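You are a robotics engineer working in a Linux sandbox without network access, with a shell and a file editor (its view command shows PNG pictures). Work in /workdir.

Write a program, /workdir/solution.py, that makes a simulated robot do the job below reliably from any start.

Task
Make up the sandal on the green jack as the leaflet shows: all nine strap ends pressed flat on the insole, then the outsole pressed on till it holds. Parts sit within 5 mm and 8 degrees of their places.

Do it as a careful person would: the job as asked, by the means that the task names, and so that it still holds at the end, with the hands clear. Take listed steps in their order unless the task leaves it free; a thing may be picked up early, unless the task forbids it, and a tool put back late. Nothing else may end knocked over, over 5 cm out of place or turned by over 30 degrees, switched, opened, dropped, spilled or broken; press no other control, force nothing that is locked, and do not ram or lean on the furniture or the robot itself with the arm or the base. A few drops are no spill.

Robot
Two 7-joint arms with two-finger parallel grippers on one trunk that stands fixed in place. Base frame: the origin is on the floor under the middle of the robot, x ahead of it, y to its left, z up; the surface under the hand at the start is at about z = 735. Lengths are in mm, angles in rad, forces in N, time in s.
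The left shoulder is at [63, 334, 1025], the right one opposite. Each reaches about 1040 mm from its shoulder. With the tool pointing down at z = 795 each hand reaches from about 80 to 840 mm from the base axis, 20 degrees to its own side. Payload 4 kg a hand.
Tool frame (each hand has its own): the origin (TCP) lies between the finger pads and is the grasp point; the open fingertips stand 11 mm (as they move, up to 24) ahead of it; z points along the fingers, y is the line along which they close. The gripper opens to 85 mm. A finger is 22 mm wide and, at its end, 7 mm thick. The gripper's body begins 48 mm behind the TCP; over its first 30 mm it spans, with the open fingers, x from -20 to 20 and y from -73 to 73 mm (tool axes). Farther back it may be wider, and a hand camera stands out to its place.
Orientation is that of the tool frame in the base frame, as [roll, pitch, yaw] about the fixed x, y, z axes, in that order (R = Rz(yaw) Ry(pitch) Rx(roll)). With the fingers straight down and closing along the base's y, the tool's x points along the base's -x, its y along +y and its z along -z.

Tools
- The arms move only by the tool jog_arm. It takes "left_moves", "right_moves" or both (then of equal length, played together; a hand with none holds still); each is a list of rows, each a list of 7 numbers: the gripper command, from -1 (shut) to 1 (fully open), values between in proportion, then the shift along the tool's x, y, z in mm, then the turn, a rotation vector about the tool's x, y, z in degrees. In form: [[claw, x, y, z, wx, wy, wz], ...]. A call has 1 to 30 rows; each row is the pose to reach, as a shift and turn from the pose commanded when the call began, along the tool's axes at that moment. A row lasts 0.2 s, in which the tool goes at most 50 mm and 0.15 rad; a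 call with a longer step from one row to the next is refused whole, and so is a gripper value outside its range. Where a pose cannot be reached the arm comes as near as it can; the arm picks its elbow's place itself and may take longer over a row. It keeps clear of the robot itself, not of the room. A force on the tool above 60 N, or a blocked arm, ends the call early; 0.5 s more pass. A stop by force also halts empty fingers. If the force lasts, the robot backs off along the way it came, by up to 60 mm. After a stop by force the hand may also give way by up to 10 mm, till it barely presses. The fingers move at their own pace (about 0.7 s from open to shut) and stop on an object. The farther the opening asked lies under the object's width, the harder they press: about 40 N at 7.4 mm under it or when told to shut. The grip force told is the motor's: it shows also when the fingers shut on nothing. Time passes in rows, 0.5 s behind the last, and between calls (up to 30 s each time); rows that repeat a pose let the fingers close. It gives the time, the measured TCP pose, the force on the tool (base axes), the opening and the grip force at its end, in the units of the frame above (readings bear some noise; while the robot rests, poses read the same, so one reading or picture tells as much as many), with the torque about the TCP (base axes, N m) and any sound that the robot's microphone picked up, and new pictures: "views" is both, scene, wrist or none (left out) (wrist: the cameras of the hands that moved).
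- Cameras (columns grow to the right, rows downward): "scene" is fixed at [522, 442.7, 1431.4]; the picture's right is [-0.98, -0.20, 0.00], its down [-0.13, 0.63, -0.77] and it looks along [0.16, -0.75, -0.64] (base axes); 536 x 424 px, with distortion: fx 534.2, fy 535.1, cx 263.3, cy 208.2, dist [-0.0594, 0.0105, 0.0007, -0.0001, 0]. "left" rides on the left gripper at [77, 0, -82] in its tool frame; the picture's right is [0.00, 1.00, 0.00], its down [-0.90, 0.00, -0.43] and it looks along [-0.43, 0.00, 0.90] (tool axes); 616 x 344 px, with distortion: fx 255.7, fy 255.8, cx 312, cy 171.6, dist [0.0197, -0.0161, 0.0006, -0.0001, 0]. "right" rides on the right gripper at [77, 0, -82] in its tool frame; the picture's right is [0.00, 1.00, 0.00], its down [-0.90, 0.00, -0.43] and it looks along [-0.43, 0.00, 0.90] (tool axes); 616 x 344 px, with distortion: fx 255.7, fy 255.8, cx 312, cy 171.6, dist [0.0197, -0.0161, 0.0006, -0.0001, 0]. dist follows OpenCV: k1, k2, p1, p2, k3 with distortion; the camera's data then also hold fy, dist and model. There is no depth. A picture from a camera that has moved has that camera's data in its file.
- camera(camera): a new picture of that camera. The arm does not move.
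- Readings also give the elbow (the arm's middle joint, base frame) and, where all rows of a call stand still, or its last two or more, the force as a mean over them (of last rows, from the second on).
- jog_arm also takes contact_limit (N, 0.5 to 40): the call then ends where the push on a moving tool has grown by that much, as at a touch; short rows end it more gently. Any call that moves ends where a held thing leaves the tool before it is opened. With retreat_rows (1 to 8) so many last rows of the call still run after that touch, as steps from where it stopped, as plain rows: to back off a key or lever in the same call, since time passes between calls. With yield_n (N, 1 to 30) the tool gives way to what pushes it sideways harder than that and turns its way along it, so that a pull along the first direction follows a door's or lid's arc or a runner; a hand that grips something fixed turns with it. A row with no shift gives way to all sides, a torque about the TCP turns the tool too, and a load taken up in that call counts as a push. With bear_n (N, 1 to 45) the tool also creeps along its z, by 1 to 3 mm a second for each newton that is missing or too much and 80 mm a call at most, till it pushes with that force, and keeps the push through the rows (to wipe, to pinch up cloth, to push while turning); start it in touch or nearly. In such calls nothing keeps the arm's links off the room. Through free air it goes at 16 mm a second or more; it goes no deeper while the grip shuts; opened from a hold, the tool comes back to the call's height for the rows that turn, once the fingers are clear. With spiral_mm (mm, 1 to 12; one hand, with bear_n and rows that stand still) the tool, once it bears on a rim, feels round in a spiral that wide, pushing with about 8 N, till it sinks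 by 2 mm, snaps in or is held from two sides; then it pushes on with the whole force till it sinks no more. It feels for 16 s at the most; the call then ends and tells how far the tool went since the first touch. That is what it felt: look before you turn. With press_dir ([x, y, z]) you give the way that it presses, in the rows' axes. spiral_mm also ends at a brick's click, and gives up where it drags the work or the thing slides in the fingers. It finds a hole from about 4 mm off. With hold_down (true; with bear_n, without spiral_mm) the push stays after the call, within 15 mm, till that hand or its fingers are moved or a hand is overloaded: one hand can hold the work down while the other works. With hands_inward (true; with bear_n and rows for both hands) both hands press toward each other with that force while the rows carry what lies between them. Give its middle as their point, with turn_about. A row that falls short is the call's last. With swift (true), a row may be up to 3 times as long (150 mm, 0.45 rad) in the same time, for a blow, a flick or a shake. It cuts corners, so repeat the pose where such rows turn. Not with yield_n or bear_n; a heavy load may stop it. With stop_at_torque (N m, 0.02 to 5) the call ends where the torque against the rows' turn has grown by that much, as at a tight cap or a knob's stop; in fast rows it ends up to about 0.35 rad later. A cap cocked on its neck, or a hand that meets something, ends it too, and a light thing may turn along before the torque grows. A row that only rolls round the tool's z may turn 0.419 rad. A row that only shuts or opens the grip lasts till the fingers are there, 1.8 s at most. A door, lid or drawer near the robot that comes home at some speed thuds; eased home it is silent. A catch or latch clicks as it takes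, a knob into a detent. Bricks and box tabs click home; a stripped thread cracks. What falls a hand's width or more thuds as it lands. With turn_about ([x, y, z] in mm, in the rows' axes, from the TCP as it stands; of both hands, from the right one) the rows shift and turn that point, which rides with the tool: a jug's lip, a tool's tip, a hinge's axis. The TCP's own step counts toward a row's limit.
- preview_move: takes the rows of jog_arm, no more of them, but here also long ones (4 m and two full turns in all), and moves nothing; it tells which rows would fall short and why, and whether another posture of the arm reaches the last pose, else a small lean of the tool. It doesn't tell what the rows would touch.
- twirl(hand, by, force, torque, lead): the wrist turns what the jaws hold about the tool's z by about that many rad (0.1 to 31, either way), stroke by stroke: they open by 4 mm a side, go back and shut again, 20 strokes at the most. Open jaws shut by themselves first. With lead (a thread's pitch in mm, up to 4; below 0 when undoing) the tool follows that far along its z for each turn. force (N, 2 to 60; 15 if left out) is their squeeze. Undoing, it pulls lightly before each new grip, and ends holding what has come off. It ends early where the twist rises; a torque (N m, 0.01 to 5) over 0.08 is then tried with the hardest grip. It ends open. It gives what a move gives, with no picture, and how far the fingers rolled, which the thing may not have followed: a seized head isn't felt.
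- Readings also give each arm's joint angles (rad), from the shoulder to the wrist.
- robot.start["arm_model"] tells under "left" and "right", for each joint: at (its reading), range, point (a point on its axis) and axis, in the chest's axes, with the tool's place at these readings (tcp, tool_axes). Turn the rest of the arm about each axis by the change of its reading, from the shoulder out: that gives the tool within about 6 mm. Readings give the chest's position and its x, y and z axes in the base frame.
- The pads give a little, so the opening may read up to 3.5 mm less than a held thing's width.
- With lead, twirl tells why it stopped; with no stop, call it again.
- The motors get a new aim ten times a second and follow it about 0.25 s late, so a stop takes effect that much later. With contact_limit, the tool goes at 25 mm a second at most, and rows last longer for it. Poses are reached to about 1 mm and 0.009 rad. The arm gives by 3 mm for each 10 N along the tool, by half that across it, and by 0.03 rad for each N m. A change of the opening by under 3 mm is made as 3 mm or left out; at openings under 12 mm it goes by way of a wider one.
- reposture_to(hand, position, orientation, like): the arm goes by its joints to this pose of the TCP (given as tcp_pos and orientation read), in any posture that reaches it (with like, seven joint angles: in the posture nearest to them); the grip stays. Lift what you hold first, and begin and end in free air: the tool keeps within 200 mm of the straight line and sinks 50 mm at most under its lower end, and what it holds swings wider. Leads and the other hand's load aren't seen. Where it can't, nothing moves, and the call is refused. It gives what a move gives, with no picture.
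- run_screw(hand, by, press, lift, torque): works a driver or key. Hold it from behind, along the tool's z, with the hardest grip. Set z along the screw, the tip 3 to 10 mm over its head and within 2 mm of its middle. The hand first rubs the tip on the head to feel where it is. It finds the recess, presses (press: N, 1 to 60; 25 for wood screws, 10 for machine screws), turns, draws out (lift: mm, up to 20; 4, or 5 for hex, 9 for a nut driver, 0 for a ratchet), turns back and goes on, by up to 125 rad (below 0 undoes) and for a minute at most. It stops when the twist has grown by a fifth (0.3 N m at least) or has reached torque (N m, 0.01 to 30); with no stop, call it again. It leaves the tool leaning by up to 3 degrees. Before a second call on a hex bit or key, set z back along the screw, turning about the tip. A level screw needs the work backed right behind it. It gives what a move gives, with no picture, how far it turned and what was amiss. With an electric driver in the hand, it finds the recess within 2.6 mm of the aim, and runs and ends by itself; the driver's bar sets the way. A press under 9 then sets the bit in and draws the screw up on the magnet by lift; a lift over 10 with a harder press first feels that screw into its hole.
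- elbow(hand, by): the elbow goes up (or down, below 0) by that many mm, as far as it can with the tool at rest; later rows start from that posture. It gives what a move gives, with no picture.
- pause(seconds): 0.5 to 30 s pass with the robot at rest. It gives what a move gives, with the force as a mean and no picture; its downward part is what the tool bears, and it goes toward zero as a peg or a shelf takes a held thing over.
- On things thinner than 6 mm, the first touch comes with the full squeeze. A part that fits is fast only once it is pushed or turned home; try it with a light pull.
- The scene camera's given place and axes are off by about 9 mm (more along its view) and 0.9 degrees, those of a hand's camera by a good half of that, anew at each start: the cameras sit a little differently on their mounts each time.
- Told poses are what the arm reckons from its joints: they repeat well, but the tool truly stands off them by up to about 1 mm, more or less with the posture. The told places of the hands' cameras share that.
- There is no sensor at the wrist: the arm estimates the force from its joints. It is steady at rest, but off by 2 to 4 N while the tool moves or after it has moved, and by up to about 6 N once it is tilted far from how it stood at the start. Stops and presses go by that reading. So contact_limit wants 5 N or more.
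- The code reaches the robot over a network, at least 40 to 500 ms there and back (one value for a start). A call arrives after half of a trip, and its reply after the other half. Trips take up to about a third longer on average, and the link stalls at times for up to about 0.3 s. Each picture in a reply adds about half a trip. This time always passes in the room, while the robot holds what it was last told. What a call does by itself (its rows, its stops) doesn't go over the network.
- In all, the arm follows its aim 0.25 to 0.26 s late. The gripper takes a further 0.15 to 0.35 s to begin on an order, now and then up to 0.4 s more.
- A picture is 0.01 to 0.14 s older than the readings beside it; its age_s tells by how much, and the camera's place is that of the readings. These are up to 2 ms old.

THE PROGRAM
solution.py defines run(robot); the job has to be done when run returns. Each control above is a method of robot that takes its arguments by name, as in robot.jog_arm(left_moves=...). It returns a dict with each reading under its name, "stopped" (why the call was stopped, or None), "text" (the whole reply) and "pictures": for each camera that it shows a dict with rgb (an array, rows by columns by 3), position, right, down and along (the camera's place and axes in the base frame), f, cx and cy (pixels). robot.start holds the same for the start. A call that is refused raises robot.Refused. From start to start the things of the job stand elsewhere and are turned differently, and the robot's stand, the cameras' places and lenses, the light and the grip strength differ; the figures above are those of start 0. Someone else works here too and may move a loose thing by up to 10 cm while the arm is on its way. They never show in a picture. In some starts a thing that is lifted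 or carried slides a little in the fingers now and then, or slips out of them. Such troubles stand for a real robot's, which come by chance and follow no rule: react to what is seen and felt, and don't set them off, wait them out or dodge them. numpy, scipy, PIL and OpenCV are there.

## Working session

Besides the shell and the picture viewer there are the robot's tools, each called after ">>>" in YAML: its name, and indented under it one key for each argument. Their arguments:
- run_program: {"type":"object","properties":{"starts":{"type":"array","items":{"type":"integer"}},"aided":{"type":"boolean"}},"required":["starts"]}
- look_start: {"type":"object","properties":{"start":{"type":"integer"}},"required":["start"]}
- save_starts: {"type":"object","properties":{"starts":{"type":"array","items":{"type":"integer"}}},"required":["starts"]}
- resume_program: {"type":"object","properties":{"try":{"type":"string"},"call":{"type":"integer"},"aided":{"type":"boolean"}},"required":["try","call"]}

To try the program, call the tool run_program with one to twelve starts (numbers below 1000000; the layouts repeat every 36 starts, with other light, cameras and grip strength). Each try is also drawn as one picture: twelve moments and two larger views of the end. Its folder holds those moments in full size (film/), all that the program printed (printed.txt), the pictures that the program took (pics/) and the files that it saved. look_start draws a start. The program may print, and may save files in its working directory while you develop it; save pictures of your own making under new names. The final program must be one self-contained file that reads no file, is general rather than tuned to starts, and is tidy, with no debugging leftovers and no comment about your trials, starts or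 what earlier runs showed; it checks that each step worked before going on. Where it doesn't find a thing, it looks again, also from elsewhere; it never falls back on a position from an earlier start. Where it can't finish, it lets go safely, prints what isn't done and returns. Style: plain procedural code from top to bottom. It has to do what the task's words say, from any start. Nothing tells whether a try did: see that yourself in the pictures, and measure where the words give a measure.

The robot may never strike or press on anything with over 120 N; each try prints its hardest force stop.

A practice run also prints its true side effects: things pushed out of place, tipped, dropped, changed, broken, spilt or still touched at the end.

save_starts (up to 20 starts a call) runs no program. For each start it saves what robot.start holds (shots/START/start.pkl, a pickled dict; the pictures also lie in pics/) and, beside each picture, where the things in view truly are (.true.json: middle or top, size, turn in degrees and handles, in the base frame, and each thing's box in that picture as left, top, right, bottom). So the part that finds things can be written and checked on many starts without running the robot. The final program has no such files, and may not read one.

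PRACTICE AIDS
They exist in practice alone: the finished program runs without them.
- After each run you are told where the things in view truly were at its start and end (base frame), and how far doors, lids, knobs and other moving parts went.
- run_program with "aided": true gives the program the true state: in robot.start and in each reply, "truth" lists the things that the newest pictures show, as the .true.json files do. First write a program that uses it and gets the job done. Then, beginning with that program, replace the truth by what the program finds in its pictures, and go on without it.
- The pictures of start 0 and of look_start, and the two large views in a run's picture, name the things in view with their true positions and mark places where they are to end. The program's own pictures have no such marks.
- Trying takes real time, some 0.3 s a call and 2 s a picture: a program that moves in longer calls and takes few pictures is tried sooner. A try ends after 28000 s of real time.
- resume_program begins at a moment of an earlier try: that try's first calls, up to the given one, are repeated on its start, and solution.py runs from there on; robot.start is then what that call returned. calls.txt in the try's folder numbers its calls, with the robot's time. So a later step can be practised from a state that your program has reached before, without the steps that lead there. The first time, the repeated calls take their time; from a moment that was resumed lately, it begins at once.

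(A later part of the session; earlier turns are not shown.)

```bash
cd /workdir && cat p/c_see.py p/d_move.py
```

```text
# ------------------------------------------------------------------------------ seeing

def camera_pose(picture):
    pose = frame(picture["position"])
    axes = np.c_[picture["right"], picture["down"], picture["along"]]
    pose[:3, :3] = Rotation.from_matrix(axes).as_matrix()
    return pose


def make_view(hand, picture, gap):
    lens = np.array([[picture["f"], 0, picture["cx"]], [0, picture.get("fy", picture["f"]), picture["cy"]], [0, 0, 1]])
    size = picture["rgb"].shape[1::-1]
    maps = cv2.initUndistortRectifyMap(lens, np.array(picture.get("dist", np.zeros(5))), None, lens, size, cv2.CV_32FC1)
    tone = cv2.GaussianBlur(12 * np.sqrt(picture["rgb"].astype(np.float32) + 4), (0, 0), 0.6)
    tone = cv2.remap(tone, *maps, cv2.INTER_CUBIC, borderMode=cv2.BORDER_REPLICATE)
    told = camera_pose(picture)
    return dict(hand=hand, lens=lens, tone=tone, told=told, tool=told @ inv(world["mount"][hand]), gap=gap)


def eye_of(view):
    return view["told"] @ world["mount_error"][view["hand"]]


def project(view, points):
    """Pixels of points in the base frame, and the points in the camera's frame."""
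    local = carry(inv(eye_of(view)), points)
    depth = np.maximum(local[..., 2:], 1.0)
    return local[..., :2] / depth * view["lens"][[0, 1], [0, 1]] + view["lens"][:2, 2], local


def fingertip(gap):
    """How far the fingertips stand ahead of the TCP at an opening."""
    return np.interp(gap, [0, 14, 27, 42, 60, 72, 85], [24.0, 23.9, 23.2, 21.6, 18.6, 15.6, 11.4])


def finger_boxes(gap):
    """Each finger's pad, its back and its link, as boxes in the tool frame."""
    y, z = gap / 2, fingertip(gap)
    boxes = [(-11, 11, y, y + 7.5, z - 38, z), (-8, 8, y + 2, y + 12, z - 45, z - 4),
             (-14, 14, y + 1, y + 30, z - 70, z - 39)]
    return boxes + [(x0, x1, -y1, -y0, z0, z1) for x0, x1, y0, y1, z0, z1 in boxes]


def open_pixels(view):
    """The pixels that no finger covers."""
    key = world["mount_error"][view["hand"]].tobytes()
    if view.get("key") != key:
        free = np.zeros(view["tone"].shape[:2], np.uint8)
        free[3:-3, 3:-3] = 1
        for box in finger_boxes(view["gap"]):
            corners = np.stack(np.meshgrid(box[:2], box[2:4], box[4:]), -1).reshape(-1, 3)
            hull = cv2.convexHull(project(view, carry(view["tool"], corners))[0].astype(np.int32))
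            cv2.fillConvexPoly(free, hull, 0)
        margin = 3 if view["hand"] in world["jack"] else 16
        view.update(key=key, free=cv2.erode(free, np.ones((2 * margin + 1,) * 2, np.uint8)))
    return view["free"]


def sample(image, pixels, method=cv2.INTER_LINEAR):
    pixels = np.asarray(pixels, np.float32)
    if pixels.ndim == 2:
        return sample(image, pixels[None], method)[0]
    return cv2.remap(image, pixels, None, method, borderMode=cv2.BORDER_CONSTANT)


def in_sight(points, eye, things):
    """Which points the eye sees past the things, given as (shape, pose)."""
    seen, toward = np.ones(len(points), bool), unit(eye - points)
    steps = np.r_[np.arange(2.6, 90, 1.1), np.arange(90, 150, 2.0)].astype(np.float32)[:, None]
    for shape, pose in things:
        rays = carry(inv(pose), np.c_[points, toward][seen]).astype(np.float32)
        cells = (rays[:, None, :3] + (0.5 - shape["corner"]).astype(np.float32) + rays[:, None, 3:] * steps).astype(np.int32)
        index = np.ravel_multi_index(tuple(np.moveaxis(cells, -1, 0)), shape["grid"].shape, mode="clip")
        seen[seen] = ~shape["grid"].ravel()[index].any(1)
    return seen


def edges_seen(shape, pose, eye, others=()):
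    """The shape's edges and outline as an eye sees them, in the shape's own frame."""
    skin, local = shape["skin"], carry(inv(pose), eye)
    facing = (skin[..., 3:] * (local - skin[..., :3])).sum(2)
    turning = facing[:, 0] * facing[:, 1] < 0
    share = abs(facing[turning, ::-1]) / abs(facing[turning]).sum(1, keepdims=True)
    rim = (skin[turning] * share[..., None]).sum(1)
    edges = np.vstack([shape["edges"], np.c_[rim[:, :3], unit(np.cross(rim[:, 3:], local - rim[:, :3]))]])
    return edges[in_sight(carry(pose, edges[:, :3]), eye, [(shape, pose), *others])]


def edge_field(tone, blur):
    """Edge strength and direction; the angle is doubled, so both senses count alike."""
    dx, dy = [cv2.Sobel(tone, cv2.CV_32F, *order, scale=1 / 8) for order in ((1, 0), (0, 1))]
    field = np.dstack([(dx * dx - dy * dy).sum(2), 2 * (dx * dy).sum(2)])
    field /= (dx * dx + dy * dy).sum(2)[..., None] + 12
    return cv2.GaussianBlur(field, (0, 0), blur)


def edge_pixels(view, edges, masked=True):
    """Which edges show in the view, with their pixels and normals there."""
    pixels, local = project(view, edges[:, :3])
    along = project(view, edges[:, :3] + edges[:, 3:])[0] - pixels
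    shown = (local[:, 2] > 30) & (norm(along, axis=1) * local[:, 2] > 0.25 * view["lens"][0, 0])
    free = open_pixels(view) if masked else np.ones(view["tone"].shape[:2], np.uint8)
    if len(edges):
        shown &= sample(free, pixels, cv2.INTER_NEAREST) > 0
    return shown, pixels[shown], unit(along[shown, ::-1] * (1, -1))


def doubled(normals):
    return np.c_[normals[:, 0] ** 2 - normals[:, 1] ** 2, 2 * normals[:, 0] * normals[:, 1]]


def best_shift(view, pixels, normals, reach):
    """The shift of at most reach pixels that lays the edges best on the picture's."""
    steps = np.arange(-reach, reach + 0.1, 1.5)
    shifts = np.stack(np.meshgrid(steps, steps), -1).reshape(-1, 2)
    if "field" not in view:
        view["field"] = edge_field(view["tone"], 1.3)
    score = (sample(view["field"], pixels + shifts[:, None]) * doubled(normals)).sum((1, 2))
    return shifts[(score * (1 - 0.1 * norm(shifts, axis=1) / reach)).argmax()]


def nearest_edges(view, pixels, normals, reach):
    """For each pixel the offset along its normal to an edge of the picture, and a weight."""
    steps = np.arange(-reach - 1, reach + 1.01, 0.5)
    lines = pixels[:, None] + normals[:, None] * steps[:, None]
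    sideways = normals[:, None, ::-1] * (1, -1)
    profile = sum(sample(view["tone"], lines + k * sideways, cv2.INTER_CUBIC) for k in (-1.2, 0, 1.2)) / 3
    slope = norm(profile[:, 2:] - profile[:, :-2], axis=2)
    before, here, after, steps = slope[:, :-2], slope[:, 1:-1], slope[:, 2:], steps[2:-2]
    score = np.where((here >= before) & (here > after), np.minimum(here, 25), 0) * np.exp(-(steps / reach) ** 2)
    best = np.arange(len(pixels)), score.argmax(1)
    bend = np.minimum(before[best] - 2 * here[best] + after[best], -1e-6)
    weight = np.clip((here[best] - 1.5) / 8, 0, 1) * (score[best] > 0)
    return np.where(weight > 0, steps[best[1]] + 0.25 * (before[best] - after[best]) / bend, 0), weight


def edge_equations(view, edges, reach, shift=0, masked=True):
    """Offsets (pixels) from edges in the base frame to the picture's, their weights, and
    how each offset answers to a move of its point, in the base frame."""
    shown, pixels, normals = edge_pixels(view, edges, masked)
    if len(pixels) < 8:
        return np.zeros(len(edges), bool), np.zeros(0), np.zeros(0), np.zeros((0, 3))
    start = best_shift(view, pixels, normals, shift) if shift else np.zeros(2)
    offset, weight = nearest_edges(view, pixels + start, normals, reach)
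    weight /= 1 + (offset / max(0.5, reach / 3)) ** 2
    local = project(view, edges[shown, :3])[1]
    pull = normals * view["lens"][[0, 1], [0, 1]] / local[:, 2:]
    pull = np.c_[pull, -(pull * local[:, :2]).sum(1) / local[:, 2]]
    return shown, offset + normals @ start, weight, pull @ eye_of(view)[:3, :3].T


def twist_rows(points, pull, pose):
    """How the offsets answer to a small shift and turn of the points, along the axes of pose."""
    return np.c_[pull @ pose[:3, :3], np.radians(np.cross(points - pose[:3, 3], pull)) @ pose[:3, :3]]


FREE = (20, 20, 20, 20, 20, 20)
LEVEL = (20, 20, 0.01, 0.005, 0.005, 20)
COARSE = (6, 6, 4, 4, 3, 3, 2, 2, 1.5)
FINE = (3, 3, 2, 2, 1.5, 1.5)


def refine(shape, pose, views, slack=FREE, reaches=COARSE, others=(), shift=0):
    """Moves the pose till the shape's edges lie on the pictures' edges. slack tells how
    far it may go along and about its own axes."""
    stiffness, gone = np.diag(1 / np.square(slack)), np.zeros(6)
    for k, reach in enumerate(reaches):
        if k % 3 == 0:
            seen = [edges_seen(shape, pose, eye_of(view)[:3, 3], others) for view in views]
        left, right = stiffness.copy(), -stiffness @ gone
        for view, edges in zip(views, seen):
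            edges = carry(pose, edges)
            shown, offset, weight, pull = edge_equations(view, edges, reach, shift if k == 0 else 0)
            rows = twist_rows(edges[shown, :3], pull, pose)
            left += rows.T * weight @ rows
            right += rows.T * weight @ offset
        step = np.linalg.solve(left, right)
        gone += step
        pose = pose @ twist(step[:3], step[3:])
    return pose


def colour_share(colour, tone):
    """How well pixels suit a colour, from 0 to 1, whatever the light's strength."""
    red, green, blue = np.moveaxis(np.log(np.maximum(tone, 20)) * 2, -1, 0)
    warm, lemon = red - green, green - blue
    fits = {"green": np.minimum(0.02 - warm, lemon + 0.15) / 0.08,
            "yellow": np.minimum(lemon - 0.55, 0.5 - warm) / 0.15,
            "white": np.minimum(0.3 - abs(red - blue), 0.15 - abs(warm)) / 0.08,
            "pale": np.minimum(0.6 - abs(red - blue), warm + 0.08) / 0.15,
            "wood": np.minimum(lemon - 0.15, 0.55 - warm) / 0.1}
    return np.clip(fits[colour], 0, 1)


def colours_at(view, colour, points):
    """How well the points that show in the view suit the colour."""
    pixels = project(view, points)[0]
    return colour_share(colour, sample(view["tone"], pixels))[sample(open_pixels(view), pixels, cv2.INTER_NEAREST) > 0]


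def edge_hits(view, edges):
    """How well the picture bears out each of the edges that show in it, from 0 to 1."""
    _, pixels, normals = edge_pixels(view, edges)
    if len(pixels) < 4:
        return np.zeros(0)
    if "sharp" not in view:
        view["sharp"] = edge_field(view["tone"], 0.6)
    offset, weight = nearest_edges(view, pixels, normals, 2)
    aligned = (unit(sample(view["sharp"], pixels)) * doubled(normals)).sum(1)
    return np.minimum(3 * weight, 1) * np.exp(-(offset / 1.2) ** 2) * np.clip(aligned, 0, 1)


def agreement(shape, pose, views, others=()):
    """How well the pictures bear out the shape at this pose, from 0 to 1."""
    hits = np.hstack([edge_hits(view, carry(pose, edges_seen(shape, pose, eye_of(view)[:3, 3], others))) for view in views])
    colours = np.hstack([colours_at(view, shape["colour"], carry(pose, shape["spots"])) for view in views])
    tint = min(1.0, 0.2 + 1.6 * colours.mean()) if len(colours) else 1.0
    return hits.sum() / (len(hits) + 20) * tint


def hunt(shape, views, lies, middle, reach, cell, count):
    """Likely poses of the shape within reach (x, y) of middle, at any yaw, in any of the
    lies (poses without x, y and yaw). The pictures are laid onto a stack of level planes,
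    where the edges that all views agree on add up."""
    half = np.ceil(np.divide(reach, cell)).astype(int)
    rim, layer = int(100 / cell), 2 * cell
    xs, ys = [middle[k] + cell * np.arange(-half[k] - rim, half[k] + rim + 1) for k in (0, 1)]
    ground = np.stack(np.meshgrid(xs, ys), -1)
    templates = []
    for lie in lies:
        edges = carry(lie, edges_seen(shape, lie, lie[:3, 3] + (0, 0, 400)))
        edges = edges[abs(edges[:, 5]) < 0.75]
        templates.append(edges[::1 + len(edges) // 220])
    heights = np.concatenate([edges[:, 2] for edges in templates])
    bins = np.arange(8) * np.pi / 4
    planes = np.zeros((round(np.ptp(heights) / layer) + 1, 8, len(ys), len(xs)), np.int8)
    for k in np.unique(np.round((heights - heights.min()) / layer).astype(int)):
        points = np.dstack([ground, np.full(ground.shape[:2], heights.min() + k * layer)])
        total, votes = 0, 0.7
        for view in views:
            pixels, local = project(view, points)
            free = cv2.erode(sample(open_pixels(view), pixels, cv2.INTER_NEAREST), np.ones((3, 3), np.uint8))
            weight = free * unit(local)[..., 2].astype(np.float32)
            total = total + edge_field(sample(view["tone"], pixels), 0.5) * weight[..., None]
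            votes = votes + weight
        total = total / votes[..., None]
        total = total - cv2.GaussianBlur(total, (0, 0), 2)
        planes[k] = np.moveaxis(total @ [np.cos(bins), np.sin(bins)] * 100, -1, 0)
    windows = np.lib.stride_tricks.sliding_window_view(planes, (2 * half[1] + 1, 2 * half[0] + 1), (2, 3))
    found = []
    for lie, template in zip(lies, templates):
        level = np.round((template[:, 2] - heights.min()) / layer).astype(int)
        for yaw in np.arange(0, 360, 2 * cell):
            turn = frame(angles=(0, 0, yaw))
            edges = carry(turn, template)
            direction = np.round(np.arctan2(edges[:, 3], -edges[:, 4]) * 8 / np.pi).astype(int) % 8
            column, row = (np.round(edges[:, :2] / cell).astype(int) + rim).T
            score = windows[level, direction, row, column].sum(0, dtype=np.int16) / (len(edges) + 20)
            for _ in range(3):
                row, column = np.unravel_index(score.argmax(), score.shape)
                found.append((score[row, column], xs[column + rim], ys[row + rim], turn @ lie))
                score[max(0, row - 8):row + 9, max(0, column - 8):column + 9] = -1
    poses = []
    for _, x, y, pose in sorted(found, key=lambda hit: -hit[0])[:1500]:
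        pose = frame((x, y, 0)) @ pose
        if not any(norm(pose[:3, 3] - other[:3, 3]) < 10 and apart(pose, other)[1] < 20 for other in poses):
            poses.append(pose)
        if len(poses) == count:
            break
    return poses


def finger_edges(side):
    """Edges of one wide open finger in the tool frame."""
    return np.vstack([line(np.multiply(a, (1, side, 1)), np.multiply(b, (1, side, 1)), 1.5) for a, b in FINGER_LINES])


def calibrate(hand, jack, views, blended):
    """Fits the jack's pose and the way the hand's camera sits on its mount, from views of
    the jack and from a blend of many views, in which only the hand's own fingers are sharp."""
    shape, gone = world["shapes"]["jack"], np.zeros(12)
    world["mount_error"][hand] = np.eye(4)
    for reach, shift in [(4, 20), (4, 14), (4, 8), (3, 0), (3, 0), (2, 0), (2, 0), (1.5, 0), (1.5, 0)]:
        stiffness = np.diag(1 / np.square([*LEVEL, 3, 3, 6, *[0.02 if shift > 10 else 0.3] * 3]))
        left, right = stiffness.copy(), -stiffness @ gone
        sets = [(view, carry(jack, edges_seen(shape, jack, eye_of(view)[:3, 3])), True) for view in views]
        sets += [(blended, carry(blended["tool"], finger_edges(side)), False) for side in (-1, 1)]
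        for view, edges, on_jack in sets:
            shown, offset, weight, pull = edge_equations(view, edges, reach, shift, on_jack)
            points = edges[shown, :3]
            rows = np.c_[twist_rows(points, pull, jack) * on_jack, -twist_rows(points, pull, eye_of(view))]
            left += rows.T * weight @ rows
            right += rows.T * weight @ offset
        step = np.linalg.solve(left, right)
        gone += step
        jack = jack @ twist(step[:3], step[3:6])
        world["mount_error"][hand] = twist(gone[6:9], gone[9:])
    return jack


# ------------------------------------------------------------------------------ moving

WRIST, ARM_REACH = 309.0, 715.0  # from the wrist to the TCP, and from the shoulder to the wrist
CLEAR = TABLE + 150  # all that moves above this height passes over the work
PARKED = {"left": pointing_down((380, 400, 1030), 180), "right": pointing_down((380, -400, 1030), 180)}


def tool(hand):
    return frame(world["reading"][hand + "_tcp_pos"], np.degrees(world["reading"][hand + "_orientation"]))


def gap_of(hand):
    return world["reading"][hand + "_finger_gap"]


def shoulder(hand):
    return np.add(world["arm"][hand]["point"][1], world["chest"])


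def arm_chain(hand, angles):
    """For each set of joint angles the tool's pose, and a point and the direction of each axis."""
    model = world["arm"][hand]
    turn, shift, points, axes = np.tile(np.eye(3), (len(angles), 1, 1)), world["chest"], [], []
    for point, axis, change in zip(model["point"], unit(np.array(model["axis"])), (angles - model["at"]).T):
        points.append(turn @ point + shift)
        axes.append(turn @ axis)
        turn = turn @ Rotation.from_rotvec(np.outer(change, axis)).as_matrix()
        shift = points[-1] - turn @ point
    poses = np.tile(np.eye(4), (len(angles), 1, 1))
    poses[:, :3, 3] = turn @ model["tcp"] + shift
    poses[:, :3, :3] = turn @ Rotation.from_matrix(np.transpose(model["tool_axes"])).as_matrix()
    return poses, np.stack(points, 1), np.stack(axes, 1)


def wrist_offset(hand, poses):
    return poses[..., :3, 3] - WRIST * poses[..., :3, 2] - shoulder(hand)


def solve_arm(hand, poses):
    """Joint angles for each pose, with the elbow up, and by how much they miss it."""
    poses, model = np.reshape(poses, (-1, 4, 4)), world["arm"][hand]
    low, high = np.array(model["range"])[:6].T
    wrist = wrist_offset(hand, poses)
    angles = np.tile([0, 0.6, 0, 1.4, 0, 1.0, 0], (len(poses), 1))
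    angles[:, 0] = np.arctan2(wrist[:, 1], wrist[:, 0]) * model["axis"][0][2]
    reached, _, axes = arm_chain(hand, angles)
    roll = Rotation.from_matrix((inv(reached) @ poses)[:, :3, :3]).as_quat()
    angles[:, 6] = 2 * np.arctan2(roll[:, 2], roll[:, 3]) * np.sign((axes[:, 6] * reached[:, :3, 2]).sum(1))
    for damping, easing in [(400, 0.15)] * 35 + [(25, 0)] * 15:
        reached, points, axes = arm_chain(hand, angles)
        miss = np.c_[poses[:, :3, 3] - reached[:, :3, 3], 300 * np.radians(turn_of(poses @ inv(reached)))]
        columns = np.concatenate([np.cross(axes, reached[:, None, :3, 3] - points), 300 * axes], 2)
        jacobian = columns.transpose(0, 2, 1)
        ease = -easing * (angles * [0, 0, 1, 0, 0.3, 0, 0])[..., None]
        step = ease + columns @ np.linalg.solve(jacobian @ columns + damping * np.eye(6), miss[..., None] - jacobian @ ease)
        angles += step[..., 0] * np.minimum(1, 0.3 / (abs(step).max(1) + 1e-9))
        angles[:, :6] = np.clip(angles[:, :6], low + [0.1, 0.1, 0.1, 0.2, 0.1, 0.1], high - 0.1)
    angles[:, 6] = (angles[:, 6] + np.pi) % (2 * np.pi) - np.pi
    return angles, norm(miss, axis=1)


def strain(hand, poses):
    """How awkward each pose is for the arm: 0 at ease, infinite out of reach."""
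    poses = np.array(poses)
    stretch = norm(wrist_offset(hand, poses), axis=-1)
    near, cost = stretch < ARM_REACH + 12, np.full(stretch.shape, np.inf)
    if near.any():
        angles, miss = solve_arm(hand, poses[near])
        over = np.c_[(stretch[near] - ARM_REACH + 15) / 15, (abs(angles[:, 5:]) - (1.75, 2.4)) / 0.15]
        cost[near] = np.where(miss < 1, np.square(np.maximum(over, 0)).sum(1), np.inf)
    return cost


def hand_hull(gap):
    return np.vstack([box_hull(box, 6) for box in finger_boxes(gap)] + [box_hull(box, 12) for box in HAND_BOXES])


def burden(hand):
    """Points of the hand and of what it holds, in the tool frame."""
    hull = hand_hull(gap_of(hand))
    if hand not in world["held"]:
        return hull
    name, hold = world["held"][hand]
    return np.vstack([hull, carry(hold, world["shapes"][name]["hull"])])


def aloft(hand, pose, hull):
    """The pose raised till the hull is clear of the work, and drawn in till the arm reaches it."""
    pose = raised(pose, max(0, CLEAR - carry(pose, hull)[:, 2].min()))
    wrist = wrist_offset(hand, pose)
    excess = norm(wrist[:2]) - np.sqrt(max(ARM_REACH ** 2 - wrist[2] ** 2, 0))
    return frame((*(-unit(wrist[:2]) * max(0, excess)), 0)) @ pose


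def between(a, b, step):
    turn = turn_of(inv(a) @ b)
    n = int(max(norm(b[:3, 3] - a[:3, 3]) / step, norm(turn) / 7.5)) + 1
    return [frame((b[:3, 3] - a[:3, 3]) * k / n) @ a @ twist((0, 0, 0), turn * k / n) for k in range(1, n + 1)]


def move(hand, *way, step=40, gap=None, hold=0, **options):
    """Goes straight through the poses, at most step mm a row, and stays for hold rows.
    Tells whether it got through without a stop."""
    if gap is not None:
        world["grip"][hand] = float(np.clip(gap / 42.5 - 1, -1, 1))
    origin = tool(hand)
    way = [origin, *(way or [origin])]
    path = [pose for a, b in zip(way, way[1:]) for pose in between(a, b, step)] + [way[-1]] * hold
    for first in range(0, len(path), 30):
        steps = inv(origin) @ np.array(path[first:first + 30])
        rows = np.c_[np.full(len(steps), world["grip"][hand]), steps[:, :3, 3], turn_of(steps)]
        world["reading"] = world["robot"].jog_arm(**{hand + "_moves": rows.tolist()}, **options)
        if world["reading"]["stopped"]:
            return False
        origin = origin @ steps[-1]
    return True


def settle(hand, goal, **options):
    """Takes out what is left between the tool and the goal. Tells whether it is there."""
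    for _ in range(3):
        distance, angle = apart(tool(hand), goal)
        if distance < 0.6 and angle < 0.4 or distance > 40 or not move(hand, goal, step=10, hold=1, **options):
            break
    distance, angle = apart(tool(hand), goal)
    return distance < 2.5 and angle < 2


def travel(hand, goal, gap=None):
    """Goes up, across above the work and down to the goal, turning as the joints would.
    Tells whether it got through without a stop."""
    hull, here = burden(hand), tool(hand)
    first, last = aloft(hand, here, hull), aloft(hand, goal, hull)
    begin, end = np.array(world["reading"][hand + "_joint angles"]), solve_arm(hand, goal)[0][0]
    shares = np.linspace(0, 1, 2 + int(max(abs(end - begin).max() / 0.3, apart(first, last)[0] / 110)))[1:-1, None]
    way = arm_chain(hand, begin + shares * (end - begin))[0] if len(shares) else np.zeros((0, 4, 4))
    way[:, :3, 3] = first[:3, 3] + shares * (last[:3, 3] - first[:3, 3])
    if apart(here, first)[0] > 2 and not move(hand, first):
        return False
    down = [goal] if apart(last, goal)[0] > 0.1 else []
    return move(hand, *[aloft(hand, pose, hull) for pose in way], last, *down, gap=gap, hold=3)


def park(hand):
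    if apart(tool(hand), PARKED[hand])[0] > 30 and not travel(hand, PARKED[hand]):
        raise RuntimeError(f"the {hand} arm was stopped on its way aside")


def other(hand):
    return HANDS[hand == "left"]


def leaning(hand, pose, point, angle):
    """The pose leant about a point toward the hand's shoulder."""
    axis = unit(np.cross((0, 0, 1), shoulder(hand) - point))
    return twist(point, axis * angle) @ frame(-np.array(point)) @ pose


def snap(hand):
    return make_view(hand, world["robot"].camera(camera=hand)["pictures"][hand], gap_of(hand))


def look(hand, target, distance, angles=(0, 0, 0)):
    """A view of the target with the open hand: from above, or swung round it by the angles."""
    aim = frame(target, angles) @ frame((0, 0, distance), (0, -8, 180)) @ frame(angles=(180, 0, 90))
    hull = hand_hull(85)
    poses = [leaning(hand, aim @ inv(world["mount"][hand]), target, angle) for angle in range(0, 46, 5)]
    poses = [aloft(hand, pose, hull) for pose in poses]
    if not travel(hand, poses[(strain(hand, poses) + np.arange(len(poses))).argmin()], gap=85):
        raise RuntimeError(f"the {hand} arm was stopped on its way to look")
    return snap(hand)
```

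```bash
cd /workdir && cat p/e_plan.py p/f_find.py p/g_place.py
```

```text
# ---------------------------------------------------------------------------- planning

ORDER = ("upper", "last", "insole", "outsole")
SEATS = {"upper": frame((6.9, -2.0, 84.4)), "last": frame((5.8, 0, 81.5)),
         "insole": frame((5.8, 0, 115.2)), "outsole": frame((5.8, 0, 125.5))}  # on the jack
# Width between the pads, opening on the way in, and opening to let go.
JAWS = {"upper": (14.2, 25, 25), "last": (45.9, 64, 56), "insole": (43.5, 60, 54), "outsole": (39, 74, 74)}


def side_grasp(x, y, z, width, angles, flip):
    """A grasp across a part's width; the pads' lowest corners stand beside x, y, at z on average."""
    roll, pitch, yaw = angles
    pose = frame(angles=(roll, 0, yaw)) @ frame(angles=(0, pitch, 0)) @ pointing_down((0, 0, 0), 180 + flip)
    pad = carry(pose, box_fill(-11, 11, -0.7, 0.7, fingertip(width) - 12, fingertip(width) + 0.7))
    low = pad[pad[:, 2] < pad[:, 2].min() + 6]
    return frame((x - low[:, 0].mean(), y - low[:, 1].mean(), z - low[:, 2].min())) @ pose


def grasps(name):
    """Ways to hold a part, as a cost and the tool's pose in the part's frame."""
    if name == "upper":  # by the two edges of a heel strap
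        return [(abs(tilt - 30) / 20 + flip / 120,
                 frame((*strap[:2], 18), (-tilt * side, 0, 0)) @ pointing_down((0, 0, 17), 90 * side + flip))
                for strap, side in ((STRAPS[7], -1), (STRAPS[8], 1)) for tilt in range(0, 81, 10) for flip in (0, 180)]
    rolls, yaws = ([0], [0]) if name == "last" else (range(-12, 13, 3), range(-24, 25, 8))
    ways = []
    for roll, pitch, yaw, flip in product(rolls, range(-50, 41, 10), yaws, (0, 180)):
        x, z = {"last": (-48, 13 - 0.08 * abs(pitch)),
                "insole": (-48, -3.2 - 0.38 * abs(roll) - 0.04 * abs(pitch)),
                "outsole": (-22, -5.5 + 0.35 * abs(roll))}[name]
        ways.append(((roll / 4) ** 2 + ((pitch + 10) / 25) ** 2 + (yaw / 7) ** 2 + flip / 120,
                     side_grasp(x, -1.5, z, JAWS[name][0], (roll, pitch, yaw), flip)))
    return ways


def drawn_off(pose, distance):
    """The tool's pose drawn off what is between its jaws, as nearly upward as the jaws allow."""
    return frame(distance * unit((0, 0, 1) - pose[2, 1] * pose[:3, 1])) @ pose


def clearance(points, things):
    least = ROOM
    for shape, pose in things:
        cells = (carry(inv(pose), points) + 0.5 - shape["corner"]).astype(int)
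        least = min(least, shape["distance"].ravel()[np.ravel_multi_index(cells.T, shape["grid"].shape, mode="clip")].min())
    return least


def things_but(*names):
    """The jack and the parts that have been seen, as (shape, pose)."""
    return [(world["shapes"][name], pose) for name, pose in world["poses"].items() if name not in names]


def risk(name, pose, seat, grasp):
    """How near the hand comes to other things as it takes a part and as it leaves it on its seat."""
    cost = 0
    for place, opening in zip((pose, seat), JAWS[name][1:]):
        hull = hand_hull(opening)
        points = np.vstack([carry(drawn_off(place @ grasp, back), hull) for back in (0, 12, 25, 45)])
        room = min(clearance(points, things_but(name)), 2 + clearance(points, [(world["shapes"][name], place)]))
        if room < 2.5 or points[:, 2].min() < TABLE + 0.5:
            return np.inf
        # Behind the parts there may be a leaflet on its stand.
        beyond = (points[:, 0] - 0.35 * (points[:, 2] - TABLE)).max() - max(830, place[0, 3] + 45)
        cost += (max(0, 7 - room) / 2.5) ** 2 + max(0, beyond / 8) ** 2
    return cost


def choose_grasp(name, favoured=None):
    """The hand and the grasp that bring a part from where it is to its seat with most ease."""
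    costs, ways = map(np.array, zip(*grasps(name)))
    pose, seat, options = world["poses"][name], world["poses"]["jack"] @ SEATS[name], []
    for hand in HANDS:
        stations = [(grasp, drawn_off(grasp, 45), raised(grasp, 30), laid, raised(laid, 60))
                    for grasp, laid in zip(pose @ ways, seat @ ways)]
        options += [(cost - 2 * (hand == favoured), hand, k) for k, cost in enumerate(costs + strain(hand, stations).max(1))]
    best = (np.inf, None, None)
    for cost, hand, k in sorted(options):
        if cost >= best[0]:
            break
        cost += risk(name, pose, seat, ways[k])
        if cost < best[0]:
            best = (cost, hand, ways[k])
    return best[1:]


def hand_for(name):
    return choose_grasp(name)[0] or HANDS[int(world["poses"][name][1, 3] < -50)]


# ----------------------------------------------------------------------------- finding

AREA = (660, -100), (330, 440)  # the middle of the table's part that is searched, and how far round it
SURE = {"jack": 0.4, "upper": 0.4, "last": 0.48, "insole": 0.6, "outsole": 0.6}  # agreement from close by
# How things may lie: roll, pitch, and the height of their lowest point over the table.
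LIES = {"jack": [(0, 0, 0)],
        "upper": [(0, 0, 1), (0, 0, 13), (-66, 4, 2), (-45, 15, 2), (-24, 28, 2), (0, 32, 2), (0, 16, 2),
                  (24, 28, 2), (45, 22, 2), (64, 10, 2)],
        "last": [(0, 0, 20)], "insole": [(0, 0, 12), (0, 0, 0)], "outsole": [(0, 0, 0)]}


def lies_of(name):
    turns = [(frame(angles=(roll, pitch, 0)), height) for roll, pitch, height in LIES[name]]
    return [raised(turn, TABLE + height - 1 - carry(turn, world["shapes"][name]["hull"])[:, 2].min())
            for turn, height in turns]


def survey(count):
    """Views of the whole table. Each survey looks from other places than the one before."""
    shift, roll = [(0, 0), (50, 12), (-50, -12)][count % 3]
    views = []
    for hand, outer, inner in (("right", -400, -160), ("left", 200, -40)):
        park(other(hand))
        for x, y in [(x, outer) for x in (490, 650, 810)] + [(x, inner) for x in (810, 650, 490)]:
            views.append(look(hand, (x, y + shift, TABLE), 380, (roll, 0, 0)))
    return views


def search(name, views, middle, reach, cell, lies):
    """The best match of a thing in the views, with its agreement."""
    shape, found = world["shapes"][name], []
    for pose in hunt(shape, views, lies, middle, reach, cell, 8):
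        near = sorted(views, key=lambda view: -unit(project(view, pose[:3, 3])[1])[2])[:4]
        if name == "jack":
            pose = refine(shape, pose, near, LEVEL, COARSE, shift=8)
        else:
            pose = refine(shape, pose, near, FREE, FINE)
        found.append((agreement(shape, pose, near), pose))
    return max(found, key=lambda match: match[0])


def find_jack():
    """Finds the jack, sets both hand cameras right on it, and finds the parts roughly."""
    for count in range(3):
        views = survey(count)
        rough, jacks, scores = search("jack", views, *AREA, 3, lies_of("jack"))[1], {}, []
        for hand in HANDS:
            park(other(hand))
            close = [look(hand, carry(rough, (0, 0, 40)), 235, angles)
                     for angles in ((0, 0, 0), (0, -25, -80), (0, -25, 80), (0, -20, 0))]
            tones = [view["tone"] for view in views + close if view["hand"] == hand]
            blended = {key: close[0][key] for key in ("hand", "lens", "told", "tool", "gap")}
            jacks[hand] = calibrate(hand, rough, close, dict(blended, tone=np.mean(tones, 0)))
            scores.append(agreement(world["shapes"]["jack"], jacks[hand], close))
        if min(scores) > SURE["jack"] and apart(*jacks.values())[0] < 5:
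            world["jack"] = jacks
            world["poses"]["jack"] = jacks["right"]
            for name in ORDER:
                world["poses"][name] = search(name, views, *AREA, 3, lies_of(name))[1]
            return
        world["mount_error"] = dict.fromkeys(HANDS, np.eye(4))
    raise RuntimeError("the jack was not found")


def close_views(hand, pose, distance=235):
    park(other(hand))
    return [look(hand, pose[:3, 3], distance, (roll, 0, 0)) for roll in (-25, 25, 0)]


def measure(name, pose, views):
    """A thing's pose near a guess, with its agreement."""
    shape, others = world["shapes"][name], things_but(name)
    poses = [refine(shape, pose, views, FREE, reaches, others) for reaches in (FINE, COARSE)]
    return max([(agreement(shape, pose, views, others), pose) for pose in poses], key=lambda match: match[0])


def locate(name, hand):
    """Measures a part from close by. Where it is not at its last known place, looks round
    that place, and then over the whole table."""
    for count in range(1, 7):
        guess = world["poses"][name]
        views = close_views(hand, guess)
        score, pose = measure(name, guess, views)
        if score < SURE[name] + 0.1:
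            level = frame((0, 0, guess[2, 3]), (0, 0, 0))
            found = search(name, views, guess[:2, 3], (130, 130), 2, lies_of(name) + [level])[1]
            score, pose = max((score, pose), measure(name, found, views), key=lambda match: match[0])
        if score > SURE[name] and apart(pose, guess)[0] < 40:
            world["poses"][name] = pose
            return views
        if score < SURE[name] - 0.1 or count % 2 == 0:
            pose = search(name, survey(count), *AREA, 3, lies_of(name))[1]
        world["poses"][name] = pose
        hand = hand_for(name)
    raise RuntimeError(f"the {name} was not found")


# ---------------------------------------------------------------------------- placing

# How far a part may be off its seat: sideways, in height, and in angle.
FITS = {"upper": (3.0, 2.5, 4.0), "last": (2.5, 2.0, 3.5), "insole": (1.5, 2.5, 3.0), "outsole": (1.5, 3.0, 2.5)}
# How freely one picture may correct the way a part sits in the hand.
IN_HAND = {"upper": FREE, "last": (8, 1, 1, 0.3, 2, 1), "insole": (8, 1, 1, 1, 2, 2), "outsole": (8, 2, 0.5, 0.1, 2, 3)}
PIN = (-25, 0, 0)


def seated(name, pose, seat, allowance=1.0):
    error = inv(seat) @ pose
    return all(np.array([norm(error[:2, 3]), abs(error[2, 3]), norm(turn_of(error))]) < np.multiply(FITS[name], allowance))


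def flattened(pose):
    return frame((*pose[:2, 3], 0), (0, 0, turn_of(pose)[2]))


def seat_of(name, hand):
    """Where a part belongs, as this hand's camera sees it. The insole turns with the upper
    about the pin, and the outsole goes where the insole is."""
    jack = world["jack"][hand]
    if name == "insole":
        yaw = turn_of(inv(jack) @ world["poses"]["upper"])[2]
        return jack @ frame(PIN, (0, 0, yaw)) @ inv(frame(PIN)) @ SEATS[name]
    if name == "outsole":
        return jack @ flattened(inv(jack) @ world["poses"]["insole"] @ inv(SEATS["insole"])) @ SEATS[name]
    return jack @ SEATS[name]


def let_go(hand, opening):
    world["held"].pop(hand, None)
    move(hand, gap=opening, hold=4)
    move(hand, drawn_off(tool(hand), 45), step=12)


def holding(hand):
    return gap_of(hand) > 0.5 * JAWS[world["held"][hand][0]][0]


def grip(hand, name, grasp, views):
    """Shuts the hand on a part, if it is still seen in its place. Tells whether it is held."""
    shape, (width, opening, _), pose = world["shapes"][name], JAWS[name], world["poses"][name]
    park(other(hand))
    if not travel(hand, drawn_off(pose @ grasp, 45), gap=opening):
        return False
    view = snap(hand)
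    pose = refine(shape, pose, views + [view], (3, 3, 2, 2, 2, 3), FINE, things_but(name))
    if agreement(shape, pose, [view], things_but(name)) < SURE[name] - 0.25:
        return False
    goal = pose @ grasp
    settle(hand, drawn_off(goal, 30))
    for _ in range(2):
        if move(hand, goal, step=5, hold=1, contact_limit=7):
            break
    if apart(tool(hand), goal)[0] < 4:
        if not move(hand, gap=0, hold=5):
            move(hand, hold=3)
        world["held"][hand] = name, inv(tool(hand)) @ pose
        if holding(hand) and gap_of(hand) < (64 if name == "outsole" else width + 5):
            return True
    let_go(hand, opening)
    return False


def look_at_held(hand):
    """Measures how the part sits between the fingers. Tells whether it was seen there."""
    name, hold = world["held"][hand]
    if not holding(hand):
        return False
    shape = outsole_shape(min(1, gap_of(hand) / 60)) if name == "outsole" else world["shapes"][name]
    views, others, best = [snap(hand)], things_but(name), (0, None)
    slides = sorted(product((0, -7, 7, -14, 14), (0, 7, 14), (0, -10, 10, -20, 20)), key=norm)
    for x, z, turn in slides:
        guess = tool(hand) @ twist((x, 0, z + 15), (0, turn, 0)) @ frame((0, 0, -15)) @ hold
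        pose = refine(shape, guess, views, IN_HAND[name], (8, 8, 6, 4, 3, 2, 2, 1.5), others)
        best = max(best, (agreement(shape, pose, views, others) + 0.05 * (best[1] is None), pose), key=lambda match: match[0])
        if best[0] > SURE[name] + 0.05:
            break
    world["held"][hand] = name, inv(tool(hand)) @ best[1]
    return best[0] > SURE[name] - 0.15


def lay(hand, seat):
    """Lifts the held part, sets it down on its seat and lets go. Tells whether it got there."""
    name = world["held"][hand][0]

    def over(height):
        return raised(seat, height) @ inv(world["held"][hand][1])

    if not (move(hand, raised(tool(hand), 30), step=8) and travel(hand, aloft(hand, over(35), burden(hand)))
            and look_at_held(hand)):
        return False
    for attempt in range(3):
        if tool(hand)[2, 3] > over(65)[2, 3]:
            move(hand, over(65), step=25)
        move(hand, over(35), step=10, hold=1, contact_limit=8)
        if not look_at_held(hand):
            return False
        settle(hand, over(32), contact_limit=8)
        move(hand, over(8), step=5, contact_limit=6 + 2 * attempt)
        if apart(tool(hand), over(8))[0] < 3:
            move(hand, over(-4), step=2, contact_limit=5)
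        elif name == "last" and attempt:
            move(hand, hold=10, bear_n=10, spiral_mm=4, press_dir=(-tool(hand)[2, :3]).tolist())
        if not holding(hand):
            return False
        if tool(hand)[2, 3] < over(4)[2, 3]:
            world["poses"][name] = seat
            let_go(hand, JAWS[name][2])
            return True
        move(hand, raised(tool(hand), 30), step=10)
    raise RuntimeError(f"the {name} does not go onto its seat")


def slide(hand, seat):
    """Slides the held sole onto its seat without lifting it, and lets go."""
    name = world["held"][hand][0]
    look_at_held(hand)
    pose = tool(hand) @ world["held"][hand][1]
    goal = pose @ flattened(inv(pose) @ seat) @ inv(world["held"][hand][1])
    move(hand, goal, step=1.5, hold=2, contact_limit=12)
    settle(hand, goal, contact_limit=8)
    world["poses"][name] = tool(hand) @ world["held"][hand][1]
    let_go(hand, JAWS[name][2])


def place(name, hand):
    """Brings a part to its seat, and again till it is seen to sit there. Returns the hand that did it."""
    for attempt in range(8):
        views = locate(name, hand)
        hand, pose = views[0]["hand"], world["poses"][name]
        seat = seat_of(name, hand)
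        if seated(name, pose, seat, 1 + attempt / 7):
            world["poses"]["upper"] = measure("upper", world["poses"]["upper"], views)[1]
            return hand
        hand, grasp = choose_grasp(name, hand)
        if hand is None:
            raise RuntimeError(f"the {name} lies where no hand can take it")
        if hand != views[0]["hand"] or not grip(hand, name, grasp, views):
            continue
        error = inv(seat) @ pose
        if name.endswith("sole") and norm(error[:3, 3]) < 15 and abs(error[2, 3]) < 2.5 and norm(turn_of(error)[:2]) < 3:
            slide(hand, seat)
        elif not lay(hand, seat):
            if holding(hand):
                raise RuntimeError(f"the {name} could not be carried to the jack")
            world["held"].pop(hand)
    raise RuntimeError(f"the {name} does not stay on its seat")
```

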